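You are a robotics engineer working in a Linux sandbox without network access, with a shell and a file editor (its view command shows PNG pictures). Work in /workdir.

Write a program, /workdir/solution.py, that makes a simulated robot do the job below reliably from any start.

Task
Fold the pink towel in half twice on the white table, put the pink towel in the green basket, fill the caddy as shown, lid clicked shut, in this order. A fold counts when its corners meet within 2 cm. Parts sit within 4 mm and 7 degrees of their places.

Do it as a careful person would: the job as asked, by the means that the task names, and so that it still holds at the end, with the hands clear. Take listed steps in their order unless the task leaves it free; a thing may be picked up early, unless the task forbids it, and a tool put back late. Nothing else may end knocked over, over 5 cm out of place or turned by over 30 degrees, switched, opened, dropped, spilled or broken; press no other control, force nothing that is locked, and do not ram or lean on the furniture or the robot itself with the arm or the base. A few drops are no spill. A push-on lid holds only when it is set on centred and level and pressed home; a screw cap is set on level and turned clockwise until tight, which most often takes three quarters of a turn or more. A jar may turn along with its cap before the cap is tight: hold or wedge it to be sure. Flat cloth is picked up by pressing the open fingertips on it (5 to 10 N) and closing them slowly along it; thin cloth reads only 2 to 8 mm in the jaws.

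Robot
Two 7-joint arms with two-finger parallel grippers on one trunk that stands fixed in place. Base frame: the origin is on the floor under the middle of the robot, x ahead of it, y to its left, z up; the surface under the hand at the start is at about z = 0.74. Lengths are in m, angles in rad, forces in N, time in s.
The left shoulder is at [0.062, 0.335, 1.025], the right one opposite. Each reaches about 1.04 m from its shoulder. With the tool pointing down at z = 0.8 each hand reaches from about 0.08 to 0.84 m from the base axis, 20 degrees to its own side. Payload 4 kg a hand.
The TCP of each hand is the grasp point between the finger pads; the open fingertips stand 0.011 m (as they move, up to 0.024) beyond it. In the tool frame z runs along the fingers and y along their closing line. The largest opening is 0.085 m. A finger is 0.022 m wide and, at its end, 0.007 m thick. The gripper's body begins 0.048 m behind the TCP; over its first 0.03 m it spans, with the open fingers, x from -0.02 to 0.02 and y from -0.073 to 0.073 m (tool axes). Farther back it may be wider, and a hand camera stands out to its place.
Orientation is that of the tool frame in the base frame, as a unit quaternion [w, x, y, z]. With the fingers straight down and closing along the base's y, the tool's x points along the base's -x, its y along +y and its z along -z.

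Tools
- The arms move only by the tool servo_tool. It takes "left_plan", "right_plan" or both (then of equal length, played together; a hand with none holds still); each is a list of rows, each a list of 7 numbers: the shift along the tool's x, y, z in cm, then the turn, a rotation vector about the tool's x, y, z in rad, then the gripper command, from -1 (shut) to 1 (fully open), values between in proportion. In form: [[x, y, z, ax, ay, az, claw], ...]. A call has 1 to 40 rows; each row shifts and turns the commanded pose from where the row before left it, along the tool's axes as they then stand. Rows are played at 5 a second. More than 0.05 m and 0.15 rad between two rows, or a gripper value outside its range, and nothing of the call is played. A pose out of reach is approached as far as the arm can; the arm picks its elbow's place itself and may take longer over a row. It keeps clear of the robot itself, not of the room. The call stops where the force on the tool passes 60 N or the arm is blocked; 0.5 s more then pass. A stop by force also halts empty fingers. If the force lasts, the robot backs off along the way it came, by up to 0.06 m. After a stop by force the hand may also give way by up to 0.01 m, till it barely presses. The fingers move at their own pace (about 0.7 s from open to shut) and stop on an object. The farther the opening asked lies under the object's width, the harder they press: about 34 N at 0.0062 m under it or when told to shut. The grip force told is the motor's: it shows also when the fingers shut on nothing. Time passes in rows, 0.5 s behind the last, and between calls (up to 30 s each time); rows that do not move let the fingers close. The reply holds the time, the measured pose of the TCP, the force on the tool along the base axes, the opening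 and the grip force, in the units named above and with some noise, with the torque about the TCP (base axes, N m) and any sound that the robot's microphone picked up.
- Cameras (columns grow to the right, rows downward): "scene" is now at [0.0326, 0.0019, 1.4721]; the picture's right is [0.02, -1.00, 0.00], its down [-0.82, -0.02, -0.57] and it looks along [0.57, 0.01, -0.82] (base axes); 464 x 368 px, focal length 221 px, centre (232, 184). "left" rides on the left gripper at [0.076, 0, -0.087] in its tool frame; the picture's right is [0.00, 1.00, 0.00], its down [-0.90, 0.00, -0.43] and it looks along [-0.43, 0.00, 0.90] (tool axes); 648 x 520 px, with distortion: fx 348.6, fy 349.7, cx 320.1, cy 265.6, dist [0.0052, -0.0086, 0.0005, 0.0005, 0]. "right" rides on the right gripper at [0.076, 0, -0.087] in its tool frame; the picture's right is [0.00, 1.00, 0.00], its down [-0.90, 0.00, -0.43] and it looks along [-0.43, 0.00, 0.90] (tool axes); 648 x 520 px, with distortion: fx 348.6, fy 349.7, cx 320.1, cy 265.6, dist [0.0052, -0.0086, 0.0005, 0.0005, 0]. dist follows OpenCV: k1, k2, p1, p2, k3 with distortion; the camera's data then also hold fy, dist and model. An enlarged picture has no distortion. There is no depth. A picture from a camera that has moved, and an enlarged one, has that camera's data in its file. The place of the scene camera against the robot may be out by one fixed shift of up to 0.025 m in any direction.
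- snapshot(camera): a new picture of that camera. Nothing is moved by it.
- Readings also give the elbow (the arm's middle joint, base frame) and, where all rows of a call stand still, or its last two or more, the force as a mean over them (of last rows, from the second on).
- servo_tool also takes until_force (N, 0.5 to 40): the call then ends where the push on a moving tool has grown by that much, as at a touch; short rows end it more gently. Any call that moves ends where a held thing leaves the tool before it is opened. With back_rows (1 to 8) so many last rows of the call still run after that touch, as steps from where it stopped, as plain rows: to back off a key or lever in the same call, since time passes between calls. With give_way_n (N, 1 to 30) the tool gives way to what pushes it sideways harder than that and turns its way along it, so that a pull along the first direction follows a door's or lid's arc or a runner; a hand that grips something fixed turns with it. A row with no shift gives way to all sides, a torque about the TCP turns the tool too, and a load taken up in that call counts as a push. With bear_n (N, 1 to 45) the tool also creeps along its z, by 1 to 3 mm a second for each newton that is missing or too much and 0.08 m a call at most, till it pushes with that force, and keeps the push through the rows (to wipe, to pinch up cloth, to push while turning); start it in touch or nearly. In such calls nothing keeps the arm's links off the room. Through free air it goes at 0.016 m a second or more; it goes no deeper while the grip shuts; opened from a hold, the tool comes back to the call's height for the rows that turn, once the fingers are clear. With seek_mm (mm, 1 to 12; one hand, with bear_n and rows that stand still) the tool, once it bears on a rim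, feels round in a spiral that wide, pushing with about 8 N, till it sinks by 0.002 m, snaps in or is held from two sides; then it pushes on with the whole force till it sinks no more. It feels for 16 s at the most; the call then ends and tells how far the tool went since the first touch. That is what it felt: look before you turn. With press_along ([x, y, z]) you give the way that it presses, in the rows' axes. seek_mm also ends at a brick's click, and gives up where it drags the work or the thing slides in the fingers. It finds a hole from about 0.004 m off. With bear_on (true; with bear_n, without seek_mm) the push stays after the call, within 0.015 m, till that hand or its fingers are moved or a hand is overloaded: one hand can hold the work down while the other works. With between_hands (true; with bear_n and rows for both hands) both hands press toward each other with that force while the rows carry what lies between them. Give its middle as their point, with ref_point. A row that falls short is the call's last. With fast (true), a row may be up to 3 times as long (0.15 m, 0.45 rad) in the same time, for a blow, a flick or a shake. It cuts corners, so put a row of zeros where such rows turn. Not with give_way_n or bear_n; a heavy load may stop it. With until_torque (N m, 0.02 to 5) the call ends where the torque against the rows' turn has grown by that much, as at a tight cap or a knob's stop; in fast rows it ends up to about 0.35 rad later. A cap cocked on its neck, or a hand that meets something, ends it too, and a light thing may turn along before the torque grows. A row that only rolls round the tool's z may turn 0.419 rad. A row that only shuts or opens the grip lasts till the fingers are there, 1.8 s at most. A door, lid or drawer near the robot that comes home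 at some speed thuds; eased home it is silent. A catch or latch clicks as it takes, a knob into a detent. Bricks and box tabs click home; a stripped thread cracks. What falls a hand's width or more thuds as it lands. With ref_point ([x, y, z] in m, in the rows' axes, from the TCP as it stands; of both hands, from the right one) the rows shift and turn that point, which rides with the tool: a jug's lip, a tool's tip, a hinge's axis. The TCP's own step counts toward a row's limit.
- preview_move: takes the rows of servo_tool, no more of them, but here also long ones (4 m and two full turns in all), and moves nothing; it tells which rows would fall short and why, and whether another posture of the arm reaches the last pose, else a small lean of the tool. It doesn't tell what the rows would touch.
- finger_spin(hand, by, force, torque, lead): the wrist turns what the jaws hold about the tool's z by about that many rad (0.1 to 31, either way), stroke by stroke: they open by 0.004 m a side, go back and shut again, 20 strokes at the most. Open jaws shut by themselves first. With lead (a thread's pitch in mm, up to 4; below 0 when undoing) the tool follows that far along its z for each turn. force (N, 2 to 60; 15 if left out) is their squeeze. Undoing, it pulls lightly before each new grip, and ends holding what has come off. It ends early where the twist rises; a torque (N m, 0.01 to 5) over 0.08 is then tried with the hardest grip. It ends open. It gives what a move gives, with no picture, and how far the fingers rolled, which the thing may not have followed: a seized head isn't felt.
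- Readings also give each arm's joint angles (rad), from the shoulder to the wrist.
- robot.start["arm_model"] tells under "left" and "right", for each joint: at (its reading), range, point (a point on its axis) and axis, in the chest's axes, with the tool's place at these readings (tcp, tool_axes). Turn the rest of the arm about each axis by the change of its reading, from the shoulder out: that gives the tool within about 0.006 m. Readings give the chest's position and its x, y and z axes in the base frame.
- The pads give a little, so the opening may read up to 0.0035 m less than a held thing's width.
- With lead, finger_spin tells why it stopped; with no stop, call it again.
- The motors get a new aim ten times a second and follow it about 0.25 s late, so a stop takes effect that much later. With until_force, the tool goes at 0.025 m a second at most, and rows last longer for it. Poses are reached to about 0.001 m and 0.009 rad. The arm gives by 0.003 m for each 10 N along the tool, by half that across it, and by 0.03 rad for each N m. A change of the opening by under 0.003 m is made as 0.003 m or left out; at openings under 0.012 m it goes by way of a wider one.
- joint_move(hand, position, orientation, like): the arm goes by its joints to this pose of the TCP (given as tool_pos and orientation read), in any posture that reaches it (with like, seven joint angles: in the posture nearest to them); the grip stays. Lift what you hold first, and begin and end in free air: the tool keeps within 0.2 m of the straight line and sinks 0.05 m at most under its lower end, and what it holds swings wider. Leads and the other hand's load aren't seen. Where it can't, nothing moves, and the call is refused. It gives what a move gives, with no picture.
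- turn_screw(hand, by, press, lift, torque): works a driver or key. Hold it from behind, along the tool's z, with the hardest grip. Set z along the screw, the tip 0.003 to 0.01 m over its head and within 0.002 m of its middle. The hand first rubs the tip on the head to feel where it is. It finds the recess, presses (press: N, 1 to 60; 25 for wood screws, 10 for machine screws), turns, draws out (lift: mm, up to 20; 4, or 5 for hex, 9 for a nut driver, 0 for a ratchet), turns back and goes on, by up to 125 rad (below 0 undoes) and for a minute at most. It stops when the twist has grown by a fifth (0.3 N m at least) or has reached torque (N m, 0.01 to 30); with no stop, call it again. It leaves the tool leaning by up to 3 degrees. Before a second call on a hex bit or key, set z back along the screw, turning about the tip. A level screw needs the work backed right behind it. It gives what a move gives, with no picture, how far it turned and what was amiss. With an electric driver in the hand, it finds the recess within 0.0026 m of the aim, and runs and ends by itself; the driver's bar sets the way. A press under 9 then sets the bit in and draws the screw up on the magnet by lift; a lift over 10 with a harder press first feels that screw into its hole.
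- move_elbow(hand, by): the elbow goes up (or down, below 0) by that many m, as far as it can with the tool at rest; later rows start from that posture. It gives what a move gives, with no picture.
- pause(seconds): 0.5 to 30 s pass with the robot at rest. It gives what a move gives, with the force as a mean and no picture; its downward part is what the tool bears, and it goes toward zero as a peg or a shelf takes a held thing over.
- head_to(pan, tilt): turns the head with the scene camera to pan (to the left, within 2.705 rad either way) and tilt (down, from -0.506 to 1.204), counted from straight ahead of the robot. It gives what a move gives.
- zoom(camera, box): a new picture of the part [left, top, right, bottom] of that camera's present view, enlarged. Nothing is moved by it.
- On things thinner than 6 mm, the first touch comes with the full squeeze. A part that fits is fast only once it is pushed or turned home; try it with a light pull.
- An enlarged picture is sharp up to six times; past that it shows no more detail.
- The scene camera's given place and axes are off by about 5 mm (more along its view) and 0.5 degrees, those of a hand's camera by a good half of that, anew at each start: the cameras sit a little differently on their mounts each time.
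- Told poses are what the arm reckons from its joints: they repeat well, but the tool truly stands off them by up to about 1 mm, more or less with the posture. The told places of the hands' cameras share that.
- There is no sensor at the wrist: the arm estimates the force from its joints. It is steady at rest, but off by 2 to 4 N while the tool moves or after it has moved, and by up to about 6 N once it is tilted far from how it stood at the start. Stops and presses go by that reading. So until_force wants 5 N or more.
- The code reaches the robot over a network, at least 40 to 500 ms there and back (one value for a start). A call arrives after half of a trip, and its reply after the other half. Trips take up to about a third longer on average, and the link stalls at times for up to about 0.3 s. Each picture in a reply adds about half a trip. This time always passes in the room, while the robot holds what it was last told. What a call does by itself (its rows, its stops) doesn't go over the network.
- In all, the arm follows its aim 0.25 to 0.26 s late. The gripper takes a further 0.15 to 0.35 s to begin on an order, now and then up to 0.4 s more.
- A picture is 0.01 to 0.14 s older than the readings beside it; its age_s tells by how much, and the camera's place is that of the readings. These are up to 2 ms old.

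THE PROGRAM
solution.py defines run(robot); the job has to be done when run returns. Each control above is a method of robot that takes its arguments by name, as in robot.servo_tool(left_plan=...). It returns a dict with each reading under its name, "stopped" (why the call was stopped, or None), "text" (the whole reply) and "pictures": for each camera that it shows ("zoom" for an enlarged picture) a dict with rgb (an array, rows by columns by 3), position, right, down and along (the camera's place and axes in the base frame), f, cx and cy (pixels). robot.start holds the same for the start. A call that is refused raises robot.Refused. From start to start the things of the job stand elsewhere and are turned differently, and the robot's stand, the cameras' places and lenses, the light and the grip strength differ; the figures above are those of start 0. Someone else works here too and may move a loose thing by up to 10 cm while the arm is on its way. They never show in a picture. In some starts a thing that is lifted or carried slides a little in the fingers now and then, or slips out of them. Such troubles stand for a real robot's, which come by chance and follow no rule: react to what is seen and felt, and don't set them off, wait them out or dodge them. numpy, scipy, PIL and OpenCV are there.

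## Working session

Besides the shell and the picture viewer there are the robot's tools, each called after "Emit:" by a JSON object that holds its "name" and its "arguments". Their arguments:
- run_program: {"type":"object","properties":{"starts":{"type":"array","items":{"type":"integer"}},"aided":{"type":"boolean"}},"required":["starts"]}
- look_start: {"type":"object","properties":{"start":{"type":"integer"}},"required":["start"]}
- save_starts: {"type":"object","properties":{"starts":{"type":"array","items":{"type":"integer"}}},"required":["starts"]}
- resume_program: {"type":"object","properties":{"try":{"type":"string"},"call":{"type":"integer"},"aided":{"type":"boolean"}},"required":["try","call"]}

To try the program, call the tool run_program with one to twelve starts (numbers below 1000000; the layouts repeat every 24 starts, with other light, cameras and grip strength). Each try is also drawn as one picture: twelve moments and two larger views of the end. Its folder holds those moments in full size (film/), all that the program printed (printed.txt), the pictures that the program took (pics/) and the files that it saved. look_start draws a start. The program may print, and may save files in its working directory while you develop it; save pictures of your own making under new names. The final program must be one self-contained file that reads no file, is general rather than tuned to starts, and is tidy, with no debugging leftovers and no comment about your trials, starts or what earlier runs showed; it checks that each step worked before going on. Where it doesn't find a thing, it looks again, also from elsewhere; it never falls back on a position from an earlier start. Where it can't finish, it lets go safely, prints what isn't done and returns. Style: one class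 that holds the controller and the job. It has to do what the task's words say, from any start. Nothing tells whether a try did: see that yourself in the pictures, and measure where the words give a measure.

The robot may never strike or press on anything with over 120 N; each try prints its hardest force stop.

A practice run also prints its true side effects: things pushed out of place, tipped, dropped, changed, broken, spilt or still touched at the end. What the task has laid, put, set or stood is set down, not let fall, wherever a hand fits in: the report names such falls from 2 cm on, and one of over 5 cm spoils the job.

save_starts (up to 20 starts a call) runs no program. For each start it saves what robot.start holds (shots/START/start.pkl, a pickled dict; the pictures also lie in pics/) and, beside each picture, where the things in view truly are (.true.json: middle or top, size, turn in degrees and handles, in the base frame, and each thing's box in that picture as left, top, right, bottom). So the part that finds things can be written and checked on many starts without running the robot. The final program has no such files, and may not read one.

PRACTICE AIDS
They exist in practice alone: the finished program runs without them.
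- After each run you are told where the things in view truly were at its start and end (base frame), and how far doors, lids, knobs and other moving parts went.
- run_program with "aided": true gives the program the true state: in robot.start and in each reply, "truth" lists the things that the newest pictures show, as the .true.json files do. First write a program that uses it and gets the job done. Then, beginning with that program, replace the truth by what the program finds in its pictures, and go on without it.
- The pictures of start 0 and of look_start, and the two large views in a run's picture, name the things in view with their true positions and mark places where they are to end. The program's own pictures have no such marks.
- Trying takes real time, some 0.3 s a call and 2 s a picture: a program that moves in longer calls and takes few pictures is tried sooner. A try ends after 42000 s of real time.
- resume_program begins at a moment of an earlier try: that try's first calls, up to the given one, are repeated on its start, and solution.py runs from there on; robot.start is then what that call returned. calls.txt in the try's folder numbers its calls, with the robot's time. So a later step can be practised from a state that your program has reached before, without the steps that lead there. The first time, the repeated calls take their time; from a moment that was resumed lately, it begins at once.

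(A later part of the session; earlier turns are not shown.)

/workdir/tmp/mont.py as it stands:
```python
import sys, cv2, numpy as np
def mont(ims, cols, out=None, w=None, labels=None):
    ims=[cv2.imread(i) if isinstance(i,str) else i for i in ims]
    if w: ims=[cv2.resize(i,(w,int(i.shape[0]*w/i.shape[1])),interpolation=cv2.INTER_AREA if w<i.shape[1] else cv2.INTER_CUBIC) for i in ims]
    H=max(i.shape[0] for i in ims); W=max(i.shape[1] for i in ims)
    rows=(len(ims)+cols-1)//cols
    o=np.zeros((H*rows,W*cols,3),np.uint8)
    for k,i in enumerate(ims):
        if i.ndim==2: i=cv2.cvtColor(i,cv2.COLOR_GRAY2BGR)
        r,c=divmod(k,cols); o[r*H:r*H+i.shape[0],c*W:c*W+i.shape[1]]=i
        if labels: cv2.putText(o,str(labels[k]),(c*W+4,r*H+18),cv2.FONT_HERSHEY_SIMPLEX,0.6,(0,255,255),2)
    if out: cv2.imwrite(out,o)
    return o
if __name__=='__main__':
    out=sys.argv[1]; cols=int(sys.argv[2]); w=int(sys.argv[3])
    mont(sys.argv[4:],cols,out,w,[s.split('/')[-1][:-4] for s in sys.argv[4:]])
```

```bash
cd /workdir && cat src/a_head.py src/b2_things.py src/c_motion.py
```

```text
"""Folds the pink towel twice, puts it into the green basket and fills the wash caddy."""
import itertools
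import math
import re
from types import SimpleNamespace

import cv2
import numpy as np
from scipy import ndimage, optimize
from scipy.spatial.transform import Rotation

HANDS = ("left", "right")
OTHER = {"left": "right", "right": "left"}
SIDE = {"left": 1.0, "right": -1.0}
UP = np.array([0.0, 0.0, 1.0])

# The robot.
FULL_OPENING = 0.085
WRIST_TO_TCP = 0.3095
UPPER_ARM = 0.4208
FOREARM = 0.3143
WRIST_SPAN = (0.25, 0.715)
WRIST_BEND = 1.98
WRIST_ROLL = 2.85
CAMERA_PLACE = np.array([0.076, 0.0, -0.087])
TRAVEL_Z = 0.99


def unit(v):
    v = np.asarray(v, float)
    return v / max(np.linalg.norm(v), 1e-12)


def wrap(angle, period=2 * math.pi):
    return (angle + period / 2) % period - period / 2


def heading(v):
    return math.atan2(v[1], v[0])


def way(angle):
    return np.array([math.cos(angle), math.sin(angle)])


def across(v):
    return np.array([-v[1], v[0]])


def at(xy, z):
    return np.array([xy[0], xy[1], z], float)


def turn(vector):
    return Rotation.from_rotvec(vector).as_matrix()


def turn_vector(matrix):
    return Rotation.from_matrix(matrix).as_rotvec()


def tool_axes(yaw, lean=(0.0, 0.0)):
    """A downward tool whose camera stands out towards yaw; lean swings the fingers that way (rad)."""
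    return turn([lean[1], -lean[0], 0]) @ turn([0, 0, yaw]) @ np.diag([1.0, -1.0, -1.0])


def yaw_and_lean(axes):
    lean = unit(axes[:2, 2]) * math.acos(np.clip(-axes[2, 2], -1, 1))
    return heading((turn([-lean[1], lean[0], 0]) @ axes)[:, 0]), lean


def claw(opening):
    return float(np.clip(2 * opening / FULL_OPENING - 1, -1, 1))


def loft(rings):
    """Points round a convex body, from rings of (height, half length, half width, corner radius)."""
    angles = np.radians([quarter + step for quarter in (0, 90, 180, 270) for step in (0, 15, 30, 45, 60, 75, 90)])
    signs = np.repeat([[1, 1], [-1, 1], [-1, -1], [1, -1]], 7, axis=0)
    return np.vstack([np.column_stack([signs * [x - r, y - r] + r * np.column_stack([np.cos(angles), np.sin(angles)]),
                                       np.full(len(angles), z)]) for z, x, y, r in rings])


def rounded_box(x, y, height, r):
    edge = [(0, r), (0.3 * r, 0.3 * r), (r, 0)]
    return loft([(z, x - inset, y - inset, r - inset) for rise, inset in edge for z in (rise, height - rise)])


def skin(thing):
    """Points close together all round a thing."""
    return np.vstack([np.linspace(piece, np.roll(piece, -1, 0), 12).reshape(-1, 3) for piece in thing.pieces])


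def caddy_edges():
    """The edges of the caddy's top: points, the way from the top over the edge, and whether a hole lies there."""
    found = []
    for middle, half, hole in (((0, 0), CADDY[:2] / 2, 0), (PARTS["dish"].place, (0.0435, 0.0292), 0),
                               (PARTS["comb"].place, (0.0152, 0.0042), 1)):
        for side in (np.array([1, 0]), np.array([0, 1]), np.array([-1, 0]), np.array([0, -1])):
            length = abs(across(side) @ half) - 0.002
            for s in np.linspace(-length, length, int(length / (0.0015 if hole else 0.003)) + 1):
                found.append([*(middle + side * half + s * across(side)), CADDY[2], *(-side if hole else side), hole])
    for key, radius in (("mug", 0.0266), ("tube", 0.0162), ("brush", 0.0081)):
        for angle in np.linspace(0, 2 * math.pi, 14 + int(700 * radius), endpoint=False):
            found.append([*(PARTS[key].place + radius * way(angle)), CADDY[2], *-way(angle), 1])
    found = np.array(found)
    return found[:, :3], np.column_stack([found[:, 3:5], np.zeros(len(found))]), found[:, 5] > 0


# Colours: the range of hue (degrees) and of saturation.
COLOURS = {"blue": (205, 226, 0.50, 2), "light blue": (172, 217, 0.17, 0.52), "yellow": (38, 66, 0.24, 2),
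           "red": (-8, 10, 0.38, 2), "green": (95, 175, 0.22, 2), "brown": (7, 30, 0.22, 0.66),
           "orange": (14, 46, 0.36, 2), "pink": (-42, -7, 0.2, 0.7), "mint": (92, 178, 0.125, 2)}

# The parts in the leaflet's order, each in its own frame with the origin under its foot. pieces: convex bodies;
# core: points inside its coloured portion; cover: the share of its outline that has its colour; turns: the turns that
# leave it the same (0: all); place: where it goes in the caddy's frame; rim and seat: the heights over the table at
# which its foot goes in and comes to rest; grip: the height of the fingertips over its foot, and its width there;
# facing: the camera's heading against it; nestle: the side of its hole against which it is stood, if it can't stand.
PARTS = {
    "dish": SimpleNamespace(
        name="soap dish", colour="blue", cover=1.0, turns=2, place=np.array([-0.0717, 0.0]),
        rim=0.036, seat=0.030, grip=0.0085, width=0.056, facing=0.0, nestle=0,
        pieces=[np.vstack([rounded_box(0.0422, 0.0277, 0.0135, 0.003), loft([(0.0195, 0.0394, 0.0249, 0.001)])])],
        core=[(x, y, 0.012) for x in (-0.036, -0.012, 0.012, 0.036) for y in (-0.022, 0, 0.022)]),
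    "soap": SimpleNamespace(
        name="soap", colour="yellow", cover=1.0, turns=2, place=np.array([-0.0717, 0.0]),
        rim=0.0495, seat=0.034, grip=0.0165, width=0.04, facing=0.0, nestle=0,
        pieces=[rounded_box(0.034, 0.02, 0.027, 0.006)],
        core=[(x, y, 0.018) for x in (-0.029, 0, 0.029) for y in (-0.016, 0, 0.016)]),
    "lid": SimpleNamespace(
        name="lid", colour="light blue", cover=1.0, turns=2, place=np.array([-0.0717, 0.0]),
        rim=0.0495, seat=0.044, grip=0.005, width=0.056, facing=0.0, nestle=0,
        pieces=[rounded_box(0.0425, 0.028, 0.023, 0.0035)],
        core=[(x, y, 0.018) for x in (-0.037, -0.012, 0.012, 0.037) for y in (-0.023, 0, 0.023)]),
    "mug": SimpleNamespace(
        name="mug", colour="red", cover=1.0, turns=0, place=np.array([0.0092, 0.0]),
        rim=0.036, seat=0.006, grip=0.055, width=0.056, facing=0.0, nestle=0,
        pieces=[loft([(z, r, r, r) for z, r in ((0, 0.022), (0.003, 0.0245), (0.088, 0.0285))])],
        core=[(*(0.021 * way(k * math.pi / 3)), z) for k in range(6) for z in (0.012, 0.078)]),
    "tube": SimpleNamespace(
        name="toothpaste", colour="mint", cover=0.36, turns=2, place=np.array([0.0642, 0.0]),
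        rim=0.036, seat=0.006, grip=0.092, width=0.011, facing=0.0, nestle=0,
        pieces=[loft([(0, 0.0135, 0.0118, 0.011), (0.002, 0.015, 0.0132, 0.0125), (0.022, 0.015, 0.0132, 0.0125),
                      (0.043, 0.016, 0.0122, 0.0122), (0.061, 0.0175, 0.0104, 0.0104), (0.124, 0.0225, 0.001, 0.001)])],
        core=[(*(0.011 * way(k * math.pi / 2)), z) for k in range(4) for z in (0.008, 0.052)]
        + [(x, 0, 0.121) for x in (-0.018, -0.006, 0.006, 0.018)]),
    "comb": SimpleNamespace(
        name="comb", colour="brown", cover=0.8, turns=1, place=np.array([0.103, 0.020]),
        rim=0.036, seat=0.006, grip=0.117, width=0.006, facing=math.pi, nestle=1,
        pieces=[rounded_box(0.014, 0.003, 0.15, 0.002)],
        core=[(x, 0, z) for x in (-0.01, 0, 0.01) for z in (0.045, 0.08, 0.11, 0.143)]),
    "brush": SimpleNamespace(
        name="toothbrush", colour="orange", cover=0.9, turns=1, place=np.array([0.1033, -0.018]),
        rim=0.036, seat=0.006, grip=0.146, width=0.011, facing=math.pi / 2, nestle=-1,
        pieces=[loft([(z, r, r, r) for z, r in ((0, 0.004), (0.004, 0.0065), (0.092, 0.0065), (0.126, 0.0028))]),
                loft([(z, 0.0028, 0.0028, 0.0028) for z in (0.126, 0.151)]),
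                rounded_box(0.0054, 0.0028, 0.027, 0.002) + [0, 0, 0.151]],
        core=[(0, 0, z) for z in (0.05, 0.065, 0.08, 0.095, 0.11, 0.13, 0.145)]),
}
THINGS = {**PARTS, "caddy": SimpleNamespace(name="caddy", turns=2, grip=0.008, width=0.078, facing=0.0,
                                            pieces=[rounded_box(0.124, 0.039, 0.036, 0.001)])}
TABLE_Z = 0.74
TRAY_Z = 0.744
TRAY = np.array([0.24, 0.30])
DISH_ON_TRAY = np.array([-0.054, -0.095])
RIM_Z = 0.78
CLOTH_Z = 0.744
TOWEL = np.array([0.34, 0.255])
CADDY = np.array([0.248, 0.078, 0.036])
CADDY_EDGES = caddy_edges()

# Ways to take a corner of the towel: how far from its tip, with what opening and how leant the fingers come down,
# how deep and how hard, the height under which they have to get, how far they then ease off, the height at which its
# outline lies, and the range of the gap between the shut fingers.
ACROSS = {"depth": 0.738, "force": 14, "ceiling": 0.77, "ease": 0.0, "level": CLOTH_Z, "gaps": (0.0013, 0.03),
          "leans": {"left": 0.15, "right": 0.15}}
GRABS = {name: SimpleNamespace(**{**ACROSS, **values}) for name, values in {
    "first": {"bite": 0.02, "width": 0.045, "depth": 0.7405, "leans": {"left": 0.0}},
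    "top": {"bite": 0.04, "width": 0.036, "depth": 0.744, "force": 6, "ceiling": 0.82, "ease": 0.002,
            "gaps": (0.0013, 0.0062), "leans": {"left": 0.0}},
    "single": {"bite": 0.016, "width": 0.058},
    "double": {"bite": 0.021, "width": 0.07, "level": 0.747, "gaps": (0.0052, 0.03), "leans": {"left": 0.0, "right": 0.3}},
    "flap": {"bite": 0.022, "width": 0.07, "gaps": (0.0052, 0.03), "leans": {"left": 0.1, "right": 0.2}},
    "stack": {"bite": 0.028, "width": 0.084, "level": 0.752}}.items()}
LANE_MARGINS = (0.042, 0.022)
HELD_GAP = 0.0013
FOLD_INSET = 0.015
FOLD_SKEW = 0.01
FOLD_SLACK = 0.014
FOLDED_LENGTH = 0.168
THROW_YAW = 1.13
FLAP_INSET = (0.009, 0.015)
HANGING_LENGTH = 0.405
FLAP_LEAD = 0.008


def columns(points):
    """Points, thinned out, with those that lie under them."""
    points = np.unique(np.round(points / 0.002), axis=0) * 0.002
    points = points[np.append(np.diff(points[:, :2], axis=0).any(1), True)]
    return np.vstack([points - drop * UP for drop in np.arange(0, points[:, 2].max() - TABLE_Z, 0.015)])


def room(place, axes, opening, points):
    """How far the gripper in a pose, with its camera and wrist, is from points."""
    x, y, z = ((points - place) @ axes).T
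    inner, tip = opening / 2, fingertip(opening)
    tiers = [(-0.0115, 0.0115, inner + 0.0145, tip), (-0.014, 0.014, inner + 0.03, tip - 0.04),
             (-0.02, 0.02, inner + 0.04, -0.048), (-0.04, 0.1, 0.04, -0.07), (-0.07, 0.09, 0.05, -0.12)]
    return min(np.maximum.reduce([back - x, x - front, np.abs(y) - side, z - end]).min()
               for back, front, side, end in tiers)


class Job:
    """The controller of both arms and the job that they do. A step that didn't work raises RuntimeError."""

    def __init__(self, robot):
        self.robot = robot
        self.state = dict(robot.start)
        self.opening = {hand: FULL_OPENING for hand in HANDS}
        self.shoulder = {hand: np.array([0.06, 0.33 * SIDE[hand], self.state["chest position"][2]]) for hand in HANDS}
        self.mount = {hand: np.zeros(6) for hand in HANDS}
        self.scene = self.view = prepared(robot.start["pictures"]["scene"])
        self.scene_shift, self.scene_errors = np.zeros(2), []
        self.basket = self.tray = self.caddy = self.lane = self.caddy_spot = self.stack = None
        self.loose, self.filled, self.heard = {}, [], ""
        self.facing = {hand: 0.0 for hand in HANDS}
        self.bite = {hand: 0.0 for hand in HANDS}

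    # ------------------------------------------------------------------ motion

    def call(self, name, **arguments):
        reply = getattr(self.robot, name)(**arguments)
        self.state.update(reply)
        self.heard += str(reply.get("heard", ""))
        return reply

    def pose(self, hand):
        w, x, y, z = self.state[hand + "_orientation"]
        return np.array(self.state[hand + "_tool_pos"]), Rotation.from_quat([x, y, z, w]).as_matrix()

    def gap(self, hand):
        return self.state[hand + "_opening"]

    def tips(self, hand):
        return placed(self.pose(hand), [0, 0, fingertip(self.gap(hand))])

    def posture(self, hand, place, axes):
        """The joint angles that come nearest to a pose with the elbow up, and how far it is out of reach."""
        wrist = place - WRIST_TO_TCP * axes[:, 2] - self.shoulder[hand]
        span, outward = np.linalg.norm(wrist), unit(wrist[:2])
        bend = math.acos(np.clip((span ** 2 - UPPER_ARM ** 2 - FOREARM ** 2) / (2 * UPPER_ARM * FOREARM), -1, 1))
        lift = math.acos(wrist[2] / span) - math.atan2(FOREARM * math.sin(bend), UPPER_ARM + FOREARM * math.cos(bend))
        forearm = at(outward * math.sin(lift + bend), math.cos(lift + bend))
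        yaw, lean = yaw_and_lean(axes)
        angles = [-SIDE[hand] * heading(wrist), lift, 0.0, bend, 0.0, math.pi - lift - bend - lean @ outward,
                  -SIDE[hand] * wrap(yaw - heading(wrist))]
        return angles, max(span - WRIST_SPAN[1], WRIST_SPAN[0] - span,
                           0.2 * (math.acos(forearm @ axes[:, 2]) - WRIST_BEND))

    def roll(self, hand, place, axes):
        """How far the last joint is from the middle of its range in a pose."""
        return -SIDE[hand] * self.posture(hand, place, axes)[0][6]

    def reaching(self, hand, tips, yaw, lean=(0.0, 0.0), opening=0.0, along=None):
        """A waypoint with the fingertips at a place, leant no more than the arm needs to get there."""
        along = unit((tips - self.shoulder[hand])[:2]) if along is None else along
        options = []
        for extra in sorted(np.arange(-0.8, 0.81, 0.025), key=abs):
            axes = tool_axes(yaw, lean + extra * along)
            place = tips - fingertip(opening) * axes[:, 2]
            options.append((self.posture(hand, place, axes)[1], (place, axes, opening)))
            if options[-1][0] <= 0:
                break
        return min(options, key=lambda option: option[0])[1]

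    def leg(self, hand, start, goal, roll):
        """Poses between two poses, as a function of 0..1, turning the way that the wrist allows."""
        (yaw0, lean0), (yaw1, lean1) = yaw_and_lean(start[1]), yaw_and_lean(goal[1])
        swing = wrap(yaw1 - yaw0)
        end_roll = roll + swing + wrap(self.roll(hand, *goal) - self.roll(hand, *start) - swing)
        if abs(end_roll) > math.pi and abs(swing) > 0.5:
            swing -= math.copysign(2 * math.pi, end_roll)
            end_roll = wrap(end_roll)

        def between(s):
            return (start[0] + s * (goal[0] - start[0]), tool_axes(yaw0 + s * swing, lean0 + s * (lean1 - lean0)))

        return between, math.hypot(swing, np.linalg.norm(lean1 - lean0)), end_roll

    def rows(self, paths, step):
        """Each hand's servo rows through its waypoints, the waypoint that each row is bound for, and the last places."""
        plans, bound = {hand: [] for hand in paths}, []
        now = {hand: (*self.pose(hand), self.opening[hand]) for hand in paths}
        roll = {hand: -SIDE[hand] * self.state[hand + "_joint angles"][6] for hand in paths}
        for number, waypoints in enumerate(zip(*paths.values())):
            legs, count = {}, 1
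            for hand, waypoint in zip(paths, waypoints):
                goal = [old if new is None else new for old, new in zip(now[hand], waypoint)]
                between, angle, roll[hand] = self.leg(hand, now[hand][:2], goal[:2], roll[hand])
                count = max(count, math.ceil(np.linalg.norm(goal[0] - now[hand][0]) / step), math.ceil(angle / 0.14))
                legs[hand] = between, now[hand][2], goal[2]
                now[hand] = goal
            bound += [number] * count
            for hand, (between, first, last) in legs.items():
                for i in range(count):
                    (place, axes), (next_place, next_axes) = between(i / count), between((i + 1) / count)
                    plans[hand].append([*(100 * axes.T @ (next_place - place)), *turn_vector(axes.T @ next_axes),
                                        claw(first + (last - first) * (i + 1) / count)])
        return plans, bound, {hand: goal[0] for hand, goal in now.items()}

    def follow(self, paths, step=0.04, rest=0, resumes=6, **options):
        """Leads the hands through their waypoints (place, axes, opening; None keeps a value); tells of a stop.

        A stop for a thing that left the tool doesn't count while the fingers still have something between them.
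        """
        plans, bound, ends = self.rows(paths, step)
        for plan in plans.values():
            plan += [[0.0] * 6 + plan[-1][6:]] * rest
        for first in range(0, len(bound) + rest, 40):
            part = {hand: np.array(plan[first:first + 40]).tolist() for hand, plan in plans.items()}
            reply = self.call("servo_tool", **{hand + "_plan": plan for hand, plan in part.items()}, **options)
            row = re.search(r"row (\d+)", reply["stopped"] or "")
            row = max(int(row[1]) - 1, 0) if row else -1
            for hand, plan in part.items():
                self.opening[hand] = (plan[min(row, len(plan) - 1)][6] + 1) / 2 * FULL_OPENING
            if reply["stopped"] or "out of reach" in reply["text"]:
                break
        if resumes and "left the tool" in (reply["stopped"] or "") and min(map(self.gap, paths)) > HELD_GAP:
            number = bound[min(first + max(row, 0), len(bound) - 1)]
            return self.follow({hand: path[number:] for hand, path in paths.items()}, step, rest, resumes - 1, **options)
        short = any(np.linalg.norm(self.pose(hand)[0] - ends[hand]) > 0.025 for hand in paths)
        if "left" in paths:
            self.tuck_elbow("left")
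        return reply["stopped"] or ("a hand fell short" if short else None)

    def tuck_elbow(self, hand):
        """Brings an elbow that has wandered outward back up."""
        wrist = placed(self.pose(hand), [0, 0, -WRIST_TO_TCP]) - self.shoulder[hand]
        elbow = np.array(self.state[hand + "_elbow"]) - self.shoulder[hand]
        if SIDE[hand] * elbow[:2] @ across(unit(wrist[:2])) > 0.04 and SIDE[hand] * elbow[1] > 0.01:
            self.call("move_elbow", hand=hand, by=0.05)

    def move(self, hand, place=None, axes=None, opening=None, **options):
        return self.follow({hand: [(place, axes, opening)]}, **options)

    def shift(self, hand, by, **options):
        return self.move(hand, self.pose(hand)[0] + by, **options)

    def rise(self, *hands):
        """Takes the hands straight up to the height at which they travel."""
        if any(self.tips(hand)[2] < TRAVEL_Z - 0.02 for hand in hands):
            self.follow({hand: [self.reaching(hand, at(self.tips(hand), max(self.tips(hand)[2], TRAVEL_Z)),
                                              *yaw_and_lean(self.pose(hand)[1]), self.opening[hand])]
                         for hand in hands}, step=0.048)

    def swing(self, hand, place, axes, opening=None):
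        """Takes an empty hand up and by its joints over a pose, which also puts its elbow up."""
        self.rise(hand)
        tips = place + fingertip(self.opening[hand]) * axes[:, 2]
        place, axes, _ = self.reaching(hand, at(tips, max(tips[2], TRAVEL_Z)), *yaw_and_lean(axes), self.opening[hand])
        x, y, z, w = Rotation.from_matrix(axes).as_quat()
        try:
            self.call("joint_move", hand=hand, position=place.tolist(), orientation=[float(v) for v in (w, x, y, z)],
                      like=[float(v) for v in self.posture(hand, place, axes)[0]])
        except self.robot.Refused:
            self.move(hand, place, axes)
        if opening is not None and abs(opening - self.opening[hand]) > 0.001:
            self.move(hand, opening=opening)

    def park(self, *hands):
        """Takes empty hands out of the scene camera's view of the table's middle."""
        self.rise(*hands)
        for hand in hands:
            aside = -0.33 if hand == "right" else 0.3 if self.basket is None else np.clip(self.basket[0][1], 0.25, 0.5)
            if np.linalg.norm(self.pose(hand)[0] - [0.38, aside, 1.08]) > 0.02:
                self.swing(hand, np.array([0.38, aside, 1.08]), tool_axes(0))
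```

```bash
cd /workdir && grep -E '##|!!' runs/057_start0/log.txt; cat dev/tw.py dev/dbg.py; cat dev/h10.py
```

```text
[7 305s r48]  ## flat [0.651 -0.081 0.749] [0.683 0.169 0.756] [0.421 0.125 0.743] [0.448 -0.132 0.743]
[15 332s r130]  ## pinched [-151 29 -0] [84 66 13] [43 -179 6] [-121 -228 -0]
[17 336s r166]  ## hang [-7 41 -154] [5 46 -154] [38 -202 -147] [31 -205 -148]
[19 341s r223]  ## half [-82 42 -100] [-42 47 -100] [-41 -206 -100] [-83 -215 -100]
[21 344s r273]  ## down [-149 42 -12] [-111 47 -12] [-103 -207 -12] [-145 -217 -12]
[28 368s r371]  ## fold1 D-A [-38 -5 0] C-B [-41 -10 0] AB 254
[42 400s r621]  ## fold2 A [0.47 -0.074 0.743] D C B [-36 26 0] [-39 -8 21] [-23 -11 20] spread 44
[50 418s r810]  ## pinched [-61 -65 -12] [-76 -62 -6] [-83 -63 19] [-68 -61 20]
[52 421s r866]  ## hang [-69 -47 -71] [-75 -36 -66] [-78 -59 -22] [-63 -56 -27]
[55 427s r996]  ## down [-70 -44 -17] [-89 -32 -16] [-86 -60 13] [-70 -60 7]
[61 441s r1098]  ## basket A [0.399 0.259 0.746] (in,left) D C B [-17 15 1] [-20 -9 31] [-5 -11 27] spread 29
def K(s): return np.array(s.known['pink towel']['own_corners'])
def name_corners(s):
    c=K(s); o=np.argsort(-c[:,1]); l=sorted(o[:2],key=lambda i:c[i,2]); pair={0:1,1:0,2:3,3:2}
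    s.ids=[l[0],l[1],pair[l[1]],pair[l[0]]]
def spread(c): return max(math.dist(a[:2],b[:2]) for a in c for b in c)
def report(s,tag):
    c=K(s)[s.ids]
    if tag=='fold1': s.log('##',tag,'D-A',((c[1]-c[0])*1000).round(),'C-B',((c[2]-c[3])*1000).round(),'AB %.0f'%(1000*math.dist(c[0],c[3])))
    else: s.log('##',tag,'A',c[0],'D C B',*[((x-c[0])*1000).round() for x in c[1:]],'spread %.0f'%(1000*spread(c)))
    return c
RUN=int(os.getcwd().split('/')[-1].split('_')[0]) if os.getcwd().split('/')[-1][:3].isdigit() else 0
def state9(s):
    s.lane=SimpleNamespace(left=.2035,right=-.205,front=.395,middle=np.array([.545,.0335])); s.basket=(np.array([.505,.336]),np.array([.218,.247]),.07); s.scene_shift=np.array([.003,.006])
def framed(s,tag,inward):
    c=K(s)[s.ids]; R=turn([0,0,-inward])[:2,:2]
    s.log('##',tag,'A',c[0],'(in,left) D C B',*[(np.append(R@(x-c[0])[:2],x[2]-c[0][2])*1000).round() for x in c[1:]],'spread %.0f'%(1000*spread(c)))
def _tc(s):
    r=Dev._tc(s); framed(s,'thrown',heading(r['right'].inward)-math.pi/4); return r
Dev._tc=Dev.thrown_corners; Dev.thrown_corners=_tc
def finish(s):
    corner=s.second_fold(); inward=heading(corner.inward)-math.pi/4
    s.park('right'); s.corner_view(corner); framed(s,'fold2',inward); s.park('left'); s.overview(corner.tip+0.06*corner.inward,0.13)
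    s.log('## lower seen - A',(corner.tip-K(s)[s.ids][0][:2])*1000); return corner
def stow(s,corner):
    corner=s.check_corners(corner,0.02); corner=s.put_in_basket(corner); s.corner_view(corner); framed(s,'basket',heading(corner.inward)-math.pi/4)
    s.look('left',at(s.basket[0],0.76),0.3,0.0)


import os, time, pickle, sys, traceback
LAYOUTS=np.array([[0.473, 0.22, 0.521, -0.319], [0.479, 0.34, 0.529, -0.356], [0.424, 0.423, 0.453, -0.273], [0.515, 0.506, 0.549, -0.132], [0.473, 0.264, 0.532, -0.273], [0.392, 0.378, 0.427, -0.282], [0.507, 0.388, 0.559, -0.274], [0.416, 0.31, 0.47, -0.32], [0.522, 0.251, 0.573, -0.357], [0.505, 0.333, 0.561, -0.355], [0.456, 0.418, 0.503, -0.248], [0.463, 0.36, 0.52, -0.316], [0.409, 0.326, 0.462, -0.325], [0.516, 0.428, 0.586, -0.244], [0.489, 0.419, 0.509, -0.261], [0.416, 0.336, 0.494, -0.355], [0.527, 0.295, 0.544, -0.336], [0.41, 0.602, 0.479, -0.041], [0.526, 0.603, 0.554, 0.016], [0.451, 0.39, 0.517, -0.307], [0.462, 0.342, 0.523, -0.31], [0.527, 0.315, 0.56, -0.353], [0.53, 0.296, 0.573, -0.362], [0.386, 0.478, 0.422, -0.144]])

NAMES={'dish':'blue soap dish','soap':'yellow soap','lid':'soap dish lid','mug':'red tooth mug','tube':'toothpaste tube','comb':'wooden comb','brush':'orange toothbrush','caddy':'wash caddy'}
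HT={'dish':.0195,'soap':.027,'lid':.023,'mug':.088,'tube':.124,'comb':.15,'brush':.178,'caddy':.036}
def fmt(v):
    if isinstance(v,SimpleNamespace): return '<'+' '.join(k+'='+fmt(x) for k,x in vars(v).items() if k in('tip','angle','flaw','inward','space','neighbour'))+'>'
    if isinstance(v,dict): return '{'+' '.join('%s:%s'%(k,fmt(x)) for k,x in list(v.items())[:4])+'}' if 'rgb' not in v else 'pic'
    if isinstance(v,(list,tuple)): return '('+' '.join(fmt(x) for x in v[:5])+')'
    if isinstance(v,np.ndarray): return '['+' '.join('%.4g'%round(x,4) for x in v.ravel())+']' if v.size<=6 else 'A'
    if isinstance(v,float): return '%.4g'%v
    return 'f' if callable(v) else str(v)
class Dev(Job):
    def __init__(s,robot):
        s.t0=time.time(); s.calls=0; s.logf=open('log.txt','w'); s.depth=0; s.known={}; s.state=dict(robot.start)
        if 'scene' not in robot.start.get('pictures',{}): robot.start['pictures']=robot.snapshot(camera='scene')['pictures']; s.calls=1
        super().__init__(robot); s.note(robot.start)
        for h in HANDS:
            if s.state[h+'_opening']<0.083: s.opening[h]=0. if s.state[h+'_gripper_force']>3 else s.state[h+'_opening']
        try:
            v=[*s.known['green basket']['centre'][:2],*s.known['grey toiletries tray']['centre'][:2]]; s.layout=int(np.argmin(np.linalg.norm(LAYOUTS-v,axis=1)))
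        except KeyError: s.layout=-1
    def note(s,r):
        for t in r.get('truth') or []:
            if 'centre' in t: s.known[t['name']]={**t,'call':s.calls}
    def log(s,*a):
        print('[%d %.0fs r%.0f]'%(s.calls,s.state['time'],time.time()-s.t0),' '*s.depth,*[fmt(x) for x in a],file=s.logf,flush=True)
    def T(s,key):
        t=s.known.get(NAMES.get(key,key)); return t if t and t['call']>=s.calls-1 else None
    def err(s,key,pose):
        t=s.T(key)
        if t is None or pose is None: return 'n/a'
        c=placed(pose,[0,-0.0025*(key=='brush'),HT[key]/2])
        return 'err%s yaw%.0f tilt%.1f/%d'%(fmt(((c-t['centre'])*1000).round(1)),math.degrees(wrap(heading(pose[1][:,0])-math.radians(t['yaw']),math.pi)),math.degrees(math.acos(min(pose[1][2,2],1))),t['tilt'])
    def call(s,name,**k):
        s.calls+=1; r=super().call(name,**k); s.note(r)
        if name in ('snapshot','zoom'):
            f=sys._getframe(1)
            while f.f_code.co_name in('picture','look','overview','wrapped','<listcomp>','<dictcomp>','see_towel'): f=f.f_back
            p=r['pictures']['zoom' if name=='zoom' else k['camera']]; os.makedirs('my',exist_ok=True); n='my/%03d_%s'%(s.calls,f.f_code.co_name)
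            cv2.imwrite(n+'.png',p['rgb'][:,:,::-1]); pickle.dump(({a:v for a,v in p.items() if a!='rgb'},r.get('truth'),{h:s.pose(h) for h in HANDS},k['camera']),open(n+'.pkl','wb'))
            t=s.T('pink towel')
            if t and not s.filled and s.caddy is None and t['call']==s.calls: s.log('TOWEL',' '.join(fmt(np.array(c)) for c in t['own_corners']),'open',t.get('lies_open'),'top',t.get('top_z'),'SPREAD',max(math.dist(a[:2],b[:2]) for a in t['own_corners'] for b in t['own_corners']))
        else:
            with open('moves.pkl','ab') as f: pickle.dump((s.calls,name,k,None,{a:b for a,b in r.items() if a not in ('pictures','truth')}),f)
        extra=[l for l in r['text'].split('\n') if not l.startswith(('left_','right_','chest','head','time','taken','left joints allow','right joints allow','stops so far','hardest press')) and 'cx and cy' not in l]
        if extra: s.log('>',name,' | '.join(e[:110] for e in extra))
        return r
    def snap(s,tag=None):
        if s.lane is not None: s.overview(s.lane.middle,0.3)
def traced(name,after=None):
    f=getattr(Job,name)
    def wrapped(s,*a,**k):
        if not after: s.log(name,*[x for x in a if not isinstance(x,tuple)])
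        s.depth+=1
        try: r=f(s,*a,**k)
        except Exception as e: s.depth-=1; s.log('!!',name,repr(e)); raise
        s.depth-=1
        if after: s.log(name,*after(s,r,*a,**k))
        return r
    setattr(Dev,name,wrapped)
for n in 'survey clear_lane set_aside move_caddy pick insert press_lid fill lift_towel opposite_corner lift_by hang_anew spread_out hang_and_lay first_fold throw_over second_fold put_in_basket slide_basket hands_free let_go'.split(): traced(n)
traced('find_basket',lambda s,r,*a:(s.basket,s.T('green basket') and s.T('green basket')['centre']))
traced('mark_lane',lambda s,r:(s.lane.left,s.lane.right,s.lane.front,s.lane.middle))
traced('find_parts',lambda s,r,*a:('missing',r,'; '.join(k+' '+s.err(k,p) for k,p in s.loose.items())))
traced('seen',lambda s,r,key,*a:(key,s.err(key,r)))
traced('best_grip',lambda s,r,key:(key,r))
traced('close_in',lambda s,r,key,a:(key,a,'->',r,s.tips('right')))
traced('still_there',lambda s,r,key,p,b:(key,r,s.err(key,p)))
traced('measure_caddy',lambda s,r:(s.err('caddy',s.caddy),s.mount['right']*1000))
traced('in_hand',lambda s,r,key,h:(key,'held',r[0][0],'same' if r[0] is h else '','gap',s.gap('right'),s.err(key,composed(s.pose('right'),r[0])),'| caddy',s.err('caddy',s.caddy),'| foot',composed(s.pose('right'),r[0])[0][2]-TABLE_Z))
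traced('check_seat',lambda s,r,key,b:(key,s.err(key,seated(PARTS[key],s.caddy))))
traced('take_corners',lambda s,r,c,*a,**k:('gaps',[s.gap(h) for h in c],'bite',[s.bite[h] for h in c],'shift',s.scene_shift))
traced('seen_anew',lambda s,r,h,c,z:(h,c.tip,'->',r))
traced('gather',lambda s,r,hands,w:([s.gap(h) for h in hands],[s.tips(h) for h in hands]))
traced('carry',lambda s,r,w,*a:([s.gap(h) for h in w[0]],[s.tips(h) for h in w[0]]))
traced('near_corners',lambda s,r,*a:(r,))
traced('trail',lambda s,r,l:(l,'true',np.sort(np.linalg.norm(np.array(s.known['pink towel']['own_corners'])-s.tips('left'),axis=1)).round(3)))
traced('upper_corner',lambda s,r:(r,))
traced('folded_shape',lambda s,r,*a:([c.tip for c in r.values()],))
traced('thrown_corners',lambda s,r:(r,))
traced('check_corners',lambda s,r,*a:(r,))
def guarded(s,f):
    try: f()
    except Exception as e: s.log('END',traceback.format_exc()); print('END',repr(e))
def run(robot):
    s=Dev(robot); s.log('layout',s.layout); G=globals()
    n=[0,0]; again=s.hang_anew; second=s.second_fold; first=s.first_fold; check=s.check_corners; opp=s.lift_towel
    def timed(f):
        def g(*a,**k):
            if s.state['time']>LIMIT: raise SystemError('enough')
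            return f(*a,**k)
        return g
    def first2():
        k=s.layout+n[1]+SEED; G['FOLD_SKEW'],G['FOLD_SLACK']=VAR1[k%len(VAR1)]
        s.log('## skew',FOLD_SKEW,'slack',FOLD_SLACK); first(); n[1]+=1
    def second2():
        s.park(*HANDS); s.overview(s.lane.middle-[0.04,0],0.17); name_corners(s); report(s,'fold1'); s.log('ids',[int(i) for i in s.ids]); n[0]=0
        return second()
    def check2(c,limit):
        s.park('left'); s.overview(c.tip+0.04*c.inward,0.12); framed(s,('fold2','basket')[n[0]],heading(c.inward)-math.pi/4)
        c=check(c,limit); s.look('left',at(c.tip+0.02*c.inward,0.755),0.2,-1.4,-0.35); n[0]+=1
        if n[0]==2 or spread(K(s))>0.035: raise RuntimeError('next sample')
        return c
    s.hang_anew=timed(again); s.lift_towel=timed(opp); s.second_fold=second2; s.first_fold=first2; s.check_corners=check2
    guarded(s,s.work)
LIMIT=640; SEED=0
VAR1=[(0.010,0.014),(0.010,0.022)]
```

```bash
cd /workdir && python3 tmp/mont.py tmp/m.png 4 420 runs/059_start0/my/*.png && ls runs/057_start0/my
```

```text
007_go.pkl
007_go.png
015_shot.pkl
015_shot.png
017_shot.pkl
017_shot.png
019_shot.pkl
019_shot.png
021_shot.pkl
021_shot.png
028_go.pkl
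028_go.png
042_go.pkl
042_go.png
050_shot.pkl
050_shot.png
052_shot.pkl
052_shot.png
055_shot.pkl
055_shot.png
061_transfer.pkl
061_transfer.png
```

View /workdir/tmp/m.png

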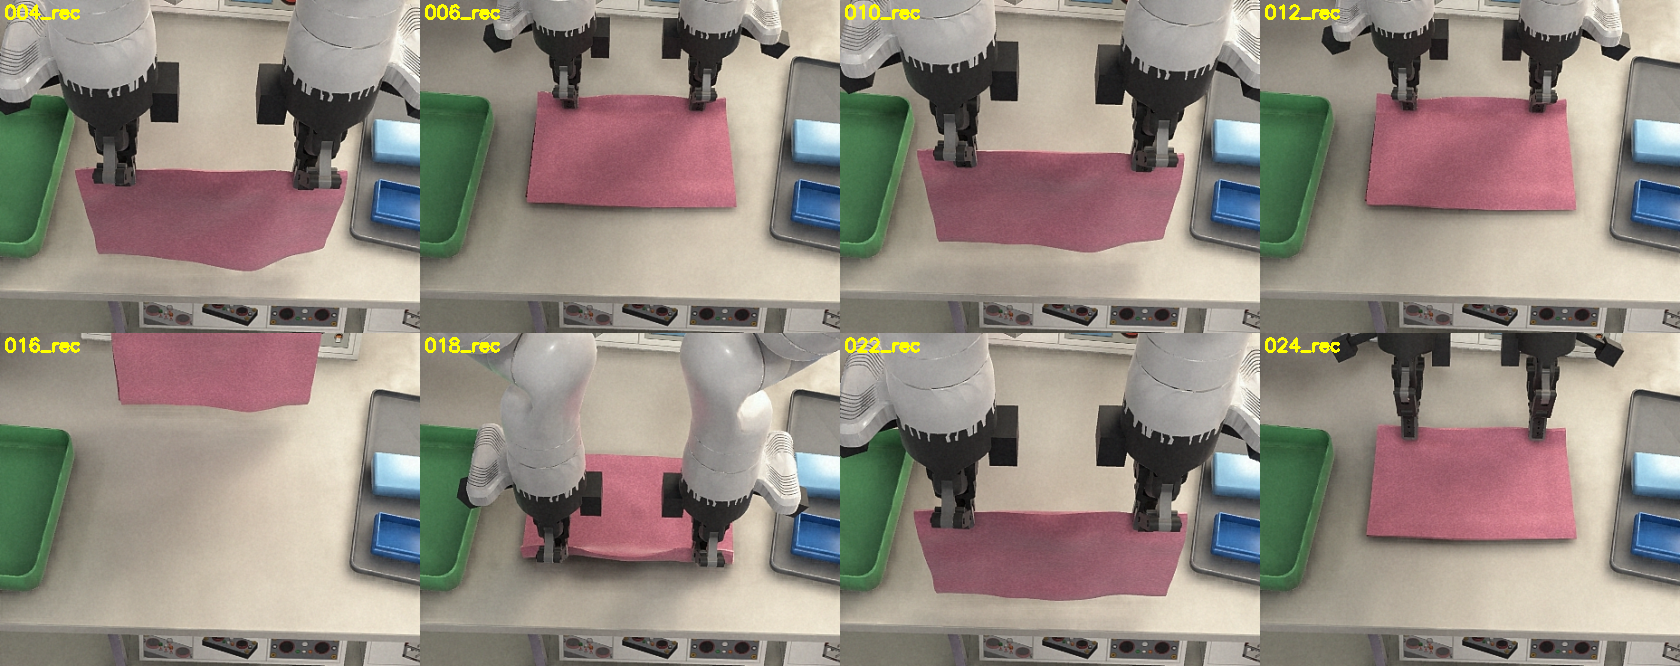

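```bash
cd /workdir && cat src/b4_cloth.py src/d_look.py src/g_whole.py src/z_run.py
```

```text
def patches(picture, colour, middle, half, z, cell=0.001):
    """The outlines of a colour's patches on a level, largest first, each with whether its points are true edges."""
    grid = lattice(middle, half, cell)
    mask = cv2.GaussianBlur(laid_out(picture, tint(picture, colour), grid, z), (0, 0), 0.001 / cell) > 0.5
    seen = cv2.erode(np.uint8(laid_out(picture, picture["open"], grid, z) > 0.99), np.ones((5, 5)), borderValue=0)
    disc = cv2.getStructuringElement(cv2.MORPH_ELLIPSE, (int(0.004 / cell) | 1,) * 2)
    mask = cv2.morphologyEx(cv2.morphologyEx(np.uint8(mask), cv2.MORPH_CLOSE, disc), cv2.MORPH_OPEN, disc)
    rings = sorted(cv2.findContours(mask, cv2.RETR_EXTERNAL, cv2.CHAIN_APPROX_NONE)[0], key=cv2.contourArea, reverse=True)
    return [(grid[ring[:, 0, 1], ring[:, 0, 0]], seen[ring[:, 0, 1], ring[:, 0, 0]] > 0)
            for ring in rings if cv2.contourArea(ring) * cell ** 2 > 0.001]


def area(outline):
    return cv2.contourArea(np.float32(outline))


def bounding_box(outline):
    """The middle of the smallest rectangle round an outline, its size along about x and about y, and its yaw."""
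    corners = cv2.boxPoints(cv2.minAreaRect(np.float32(outline * 1000))) / 1000
    yaw = wrap(heading(corners[1] - corners[0]), math.pi / 2)
    return corners.mean(0).astype(float), np.ptp(corners @ turn([0, 0, yaw])[:2, :2], axis=0), yaw


def corners_of(outline, seen, arm=0.036):
    """An outline's outer corners: the tip, the way inward, the angle, and how far its sides are from straight."""
    run = np.concatenate([[0], np.cumsum(np.linalg.norm(np.diff(outline[::3], axis=0), axis=1))])
    along = np.arange(0, run[-1], 0.002)
    points = np.column_stack([np.interp(along, run, values) for values in outline[::3].T])
    seen = np.interp(along, run, seen[::3]) > 0.99
    count = int(arm / 0.002)
    before, after = np.roll(points, count, 0) - points, np.roll(points, -count, 0) - points
    sense = np.sign(cv2.contourArea(np.float32(points), True))
    angles = np.arctan2(sense * (after[:, 0] * before[:, 1] - after[:, 1] * before[:, 0]),
                        np.sum(before * after, 1)) % (2 * math.pi)
    found = []
    for i in np.flatnonzero((angles <= ndimage.minimum_filter1d(angles, count | 1, mode="wrap")) & (angles < 2.4)):
        if not seen[(i + np.arange(-count * 2 // 3, count * 2 // 3)) % len(points)].all():
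            continue
        sides = [points[(i + k * np.arange(3, count + 1)) % len(points)] for k in (-1, 1)]
        middles = [side.mean(0) for side in sides]
        ways = [np.linalg.svd(side - middle)[2][0] for side, middle in zip(sides, middles)]
        ways = [line * np.sign(line @ (middle - points[i])) for line, middle in zip(ways, middles)]
        tip = middles[0] + ways[0] * np.linalg.lstsq(np.column_stack([ways[0], -ways[1]]), middles[1] - middles[0],
                                                     rcond=None)[0][0]
        blunt = np.linalg.norm(tip - points[i])
        found.append(SimpleNamespace(
            tip=points[i] + unit(tip - points[i]) * min(blunt, 0.004), inward=unit(ways[0] + ways[1]),
            angle=math.acos(np.clip(ways[0] @ ways[1], -1, 1)),
            flaw=max(np.std((side - middle) @ across(line)) for side, middle, line in zip(sides, middles, ways))
            + 0.2 * max(blunt - 0.004, 0)))
    return found


def outermost(outline, inward, depth=0.02):
    """The corner of an outline that points against the way inward, however blunt it is."""
    along, aside = outline @ inward, outline @ across(inward)
    near = (along < along.min() + depth) & (np.abs(aside - aside[along.argmin()]) < 0.05)
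    return SimpleNamespace(tip=along.min() * inward + (aside[near].min() + aside[near].max()) / 2 * across(inward),
                           inward=inward)


def towel_in(picture, middle, half, z=CLOTH_Z):
    """The towel's outline near a place and its corners."""
    found = patches(picture, "pink", middle, half, z)
    found = [patch for patch in found if area(patch[0]) > 0.2 * area(found[0][0])]
    return (found[0][0] if found else None), [corner for patch in found for corner in corners_of(*patch)]


def strayed(corner, corners, reach, otherwise):
    """How far from where it was expected a corner lies among those that were seen."""
    return min((other.tip - corner.tip for other in corners if other.inward @ corner.inward > 0.9
                and math.dist(other.tip, corner.tip) < reach), key=np.linalg.norm, default=otherwise)


def crease(picture, start, end):
    """How plainly a line shows on the cloth between two places, as the edge of an upper layer does."""
    side = across(unit(end - start))
    strip = np.linspace(start, end, 30)[:, None] + np.arange(-0.02, 0.02, 0.001)[:, None] * side
    light = laid_out(picture, np.log(picture["smooth"].mean(2) + 20), strip, CLOTH_Z + 0.005)
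    cloth = ndimage.minimum_filter1d(laid_out(picture, tint(picture, "pink"), strip, CLOTH_Z + 0.005), 7) > 0.5
    return np.median(np.max(cloth * ndimage.gaussian_filter(light, (1, 1.2), order=(0, 2)), 1))


def border(picture, start, end, reach, z):
    """The towel's straight edge near the line from start to end, with the cloth on its right: two points, or None."""
    along = unit(end - start)
    points = []
    for outline, seen in patches(picture, "pink", (start + end) / 2, math.dist(start, end) / 2 + reach + 0.02, z):
        tangents = (np.roll(outline, 4, 0) - np.roll(outline, -4, 0)) * np.sign(cv2.contourArea(np.float32(outline), True))
        share, aside = (outline - start) @ along / math.dist(start, end), (outline - start) @ across(along)
        keep = seen & (np.abs(share - 0.5) < 0.5) & (np.abs(aside) < reach)
        points += list(np.column_stack([share, aside])[keep & (tangents @ along > 0.85 * np.linalg.norm(tangents, axis=1))])
    if len(points) < 20:
        return None
    share, aside = np.transpose(points)
    fit = optimize.least_squares(lambda ends: np.append(np.interp(share, [0, 1], ends) - aside, 0.05 * np.diff(ends)),
                                 [np.median(aside)] * 2, loss="cauchy", f_scale=0.002)
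    return np.array([start, end]) + np.outer(fit.x, across(along))
    # ------------------------------------------------------------------ looking

    def picture(self, hand):
        """A new picture of a hand's camera, in which the fingers count as hiding."""
        picture = prepared(remounted(self.call("snapshot", camera=hand)["pictures"][hand], self.mount[hand]))
        return hidden(picture, [placed(self.pose(hand), body) for body in fingers(self.gap(hand))], 5)

    def look(self, hand, target, distance, yaw, pitch=0.25):
        """A picture of a place from above, which shows it just over the fingers."""
        axes = tool_axes(yaw, pitch * way(yaw))
        tips = target - axes @ (CAMERA_PLACE + distance * np.array([-0.3, 0, 0.954]) - [0, 0, fingertip(FULL_OPENING)])
        place, axes, opening = self.reaching(hand, tips, yaw, pitch * way(yaw), FULL_OPENING)
        self.swing(hand, place, axes, opening)
        if np.linalg.norm(place - self.pose(hand)[0]) > 0.01:
            self.move(hand, place, axes)
        return self.picture(hand)

    def turn_head(self, target):
        sight = at(target, TABLE_Z) - self.scene["position"]
        self.call("head_to", pan=heading(sight), tilt=min(math.atan2(-sight[2], np.linalg.norm(sight[:2])), 1.2))
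        self.scene = prepared(self.call("snapshot", camera="scene")["pictures"]["scene"])

    def overview(self, middle, half):
        """An enlarged picture of the scene camera round a place on the table."""
        target = at(middle - self.scene_shift, TABLE_Z)
        size = np.array(self.scene["open"].shape[::-1])
        reach = size * min(self.scene["f"] * half / np.linalg.norm(target - self.scene["position"]) / size[1], 0.5)
        centre = np.clip(project(self.scene, [target])[0], reach, size - reach)
        zoom = self.call("zoom", camera="scene", box=[*map(float, centre - reach), *map(float, centre + reach)])
        picture = prepared(zoom["pictures"]["zoom"])
        return {**picture, "position": picture["position"] + at(self.scene_shift, 0)}

    def sight(self, colour, middle, half, least):
        """About where the largest patch of a colour lies; the head turns further till it sees one, then a hand looks."""
        for aside in (0.0, 0.3, -0.3, None):
            if aside is None:
                picture = self.look("left" if middle[1] > 0.1 else "right", at(middle, TABLE_Z), 0.5, 0.0)
            else:
                self.turn_head(middle + [0, aside])
                picture = self.overview(middle, max(half))
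            found = patches(picture, colour, middle, half, TABLE_Z + 0.02, 0.003)
            if found and area(found[0][0]) > least:
                return bounding_box(found[0][0])[0]
        raise RuntimeError(f"nothing {colour} is to be seen on the table")

    def find_basket(self, near):
        """Notes the middle, size and yaw of the basket's rim."""
        for yaw in (0.0, -0.7, 0.7, 0.0):
            found = patches(self.look("left", at(near, RIM_Z), 0.4, yaw), "green", near, 0.3, RIM_Z, 0.002)
            if found:
                near, size, _ = self.basket = bounding_box(found[0][0])
                if size.min() > 0.19 and found[0][1].mean() > 0.8:
                    return
        raise RuntimeError("the green basket is not to be found")

    def find_parts(self, keys, near, half):
        """Notes where parts stand near a place, looking from more sides while one is missing."""
        pictures, missing = [], list(keys)
        for yaws in ((0.0, 1.2), (-1.2,), (0.6,)):
            pictures += [self.look("right", at(near, TRAY_Z + 0.03), 0.4, yaw) for yaw in yaws]
            for key in list(missing):
                pose, belief = find_part(PARTS[key], pictures, near, half)
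                if belief > 0.25:
                    self.loose[key] = (pose[0], self.tray[1]) if self.tray and PARTS[key].nestle else pose
                    missing.remove(key)
            if not missing:
                break
        return missing

    def survey(self):
        """Finds the basket, the tray and the parts, and the lane between them in which the towel is folded."""
        self.park(*HANDS)
        near = self.sight("green", np.array([0.5, 0.25]), (0.3, 0.6), 0.01)
        dish = self.sight("blue", near - [0.04, 0.6], (0.15, 0.4), 0.0012)
        self.find_basket(near)
        if "dish" in self.find_parts(PARTS, dish + [0.095, -0.02], (0.17, 0.24)):
            raise RuntimeError("the soap dish is not to be found")
        yaw = wrap(heading(self.loose["dish"][1][:, 0]) + math.pi / 2, math.pi) - math.pi / 2
        self.tray = standing(placed(standing(self.loose["dish"][0], 0, yaw), at(-DISH_ON_TRAY, 0)), TABLE_Z, yaw)
        self.mark_lane()
        self.caddy_spot = np.array([max(self.lane.front + 0.07, 0.41), self.tray[0][1] - 0.34])
        self.turn_head(self.lane.middle)

    def mark_lane(self):
        middle, size, yaw = self.basket
        rim = placed(standing(middle, 0, yaw), block((-size[0] / 2, size[0] / 2), [-size[1] / 2], [0]))
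        edge = placed(self.tray, block([-TRAY[0] / 2], (-TRAY[1] / 2, TRAY[1] / 6), [0]))
        left, right = rim[:, 1].min(), edge[:, 1].max()
        front = max(middle[0] - size[0] / 2, 0.29)
        self.lane = SimpleNamespace(left=left, right=right, front=front,
                                    middle=np.array([front + 0.15, max(left - 0.2, (left + right) / 2 - 0.012)]))

    # ------------------------------------------------------------------ the whole job

    def hands_free(self):
        """Lowers whatever a hand still holds till it rests, lets go and takes the hands up."""
        for hand in HANDS:
            if self.holds(hand):
                self.shift(hand, (CLOTH_Z + 0.02 - self.tips(hand)[2]) * UP, step=0.005, until_force=8)
            if self.opening[hand] == 0:
                self.move(hand, opening=min(self.gap(hand) + 0.03, FULL_OPENING), rest=1)
        self.rise(*HANDS)

    def do_towel(self, todo):
        slid = self.clear_lane()
        try:
            self.fold_and_stow()
            del todo[:2]
        finally:
            self.hands_free()
            if slid > 0.03:
                self.slide_basket(-slid)

    def work(self):
        todo = ["fold the towel", "put the towel in the basket"] + [f"set in the {part.name}" for part in PARTS.values()]
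        try:
            self.survey()
            self.do_towel(todo)
            self.park("left")
            self.measure_caddy()
            self.find_parts(PARTS, self.tray[0][:2], (0.2, 0.26))
            for key in PARTS:
                self.fill(key)
                del todo[0]
        except (RuntimeError, self.robot.Refused) as failure:
            print(f"Stopped, because {failure}. Not done: {', '.join(todo)}.")
        self.hands_free()
def run(robot):
    Job(robot).work()
```

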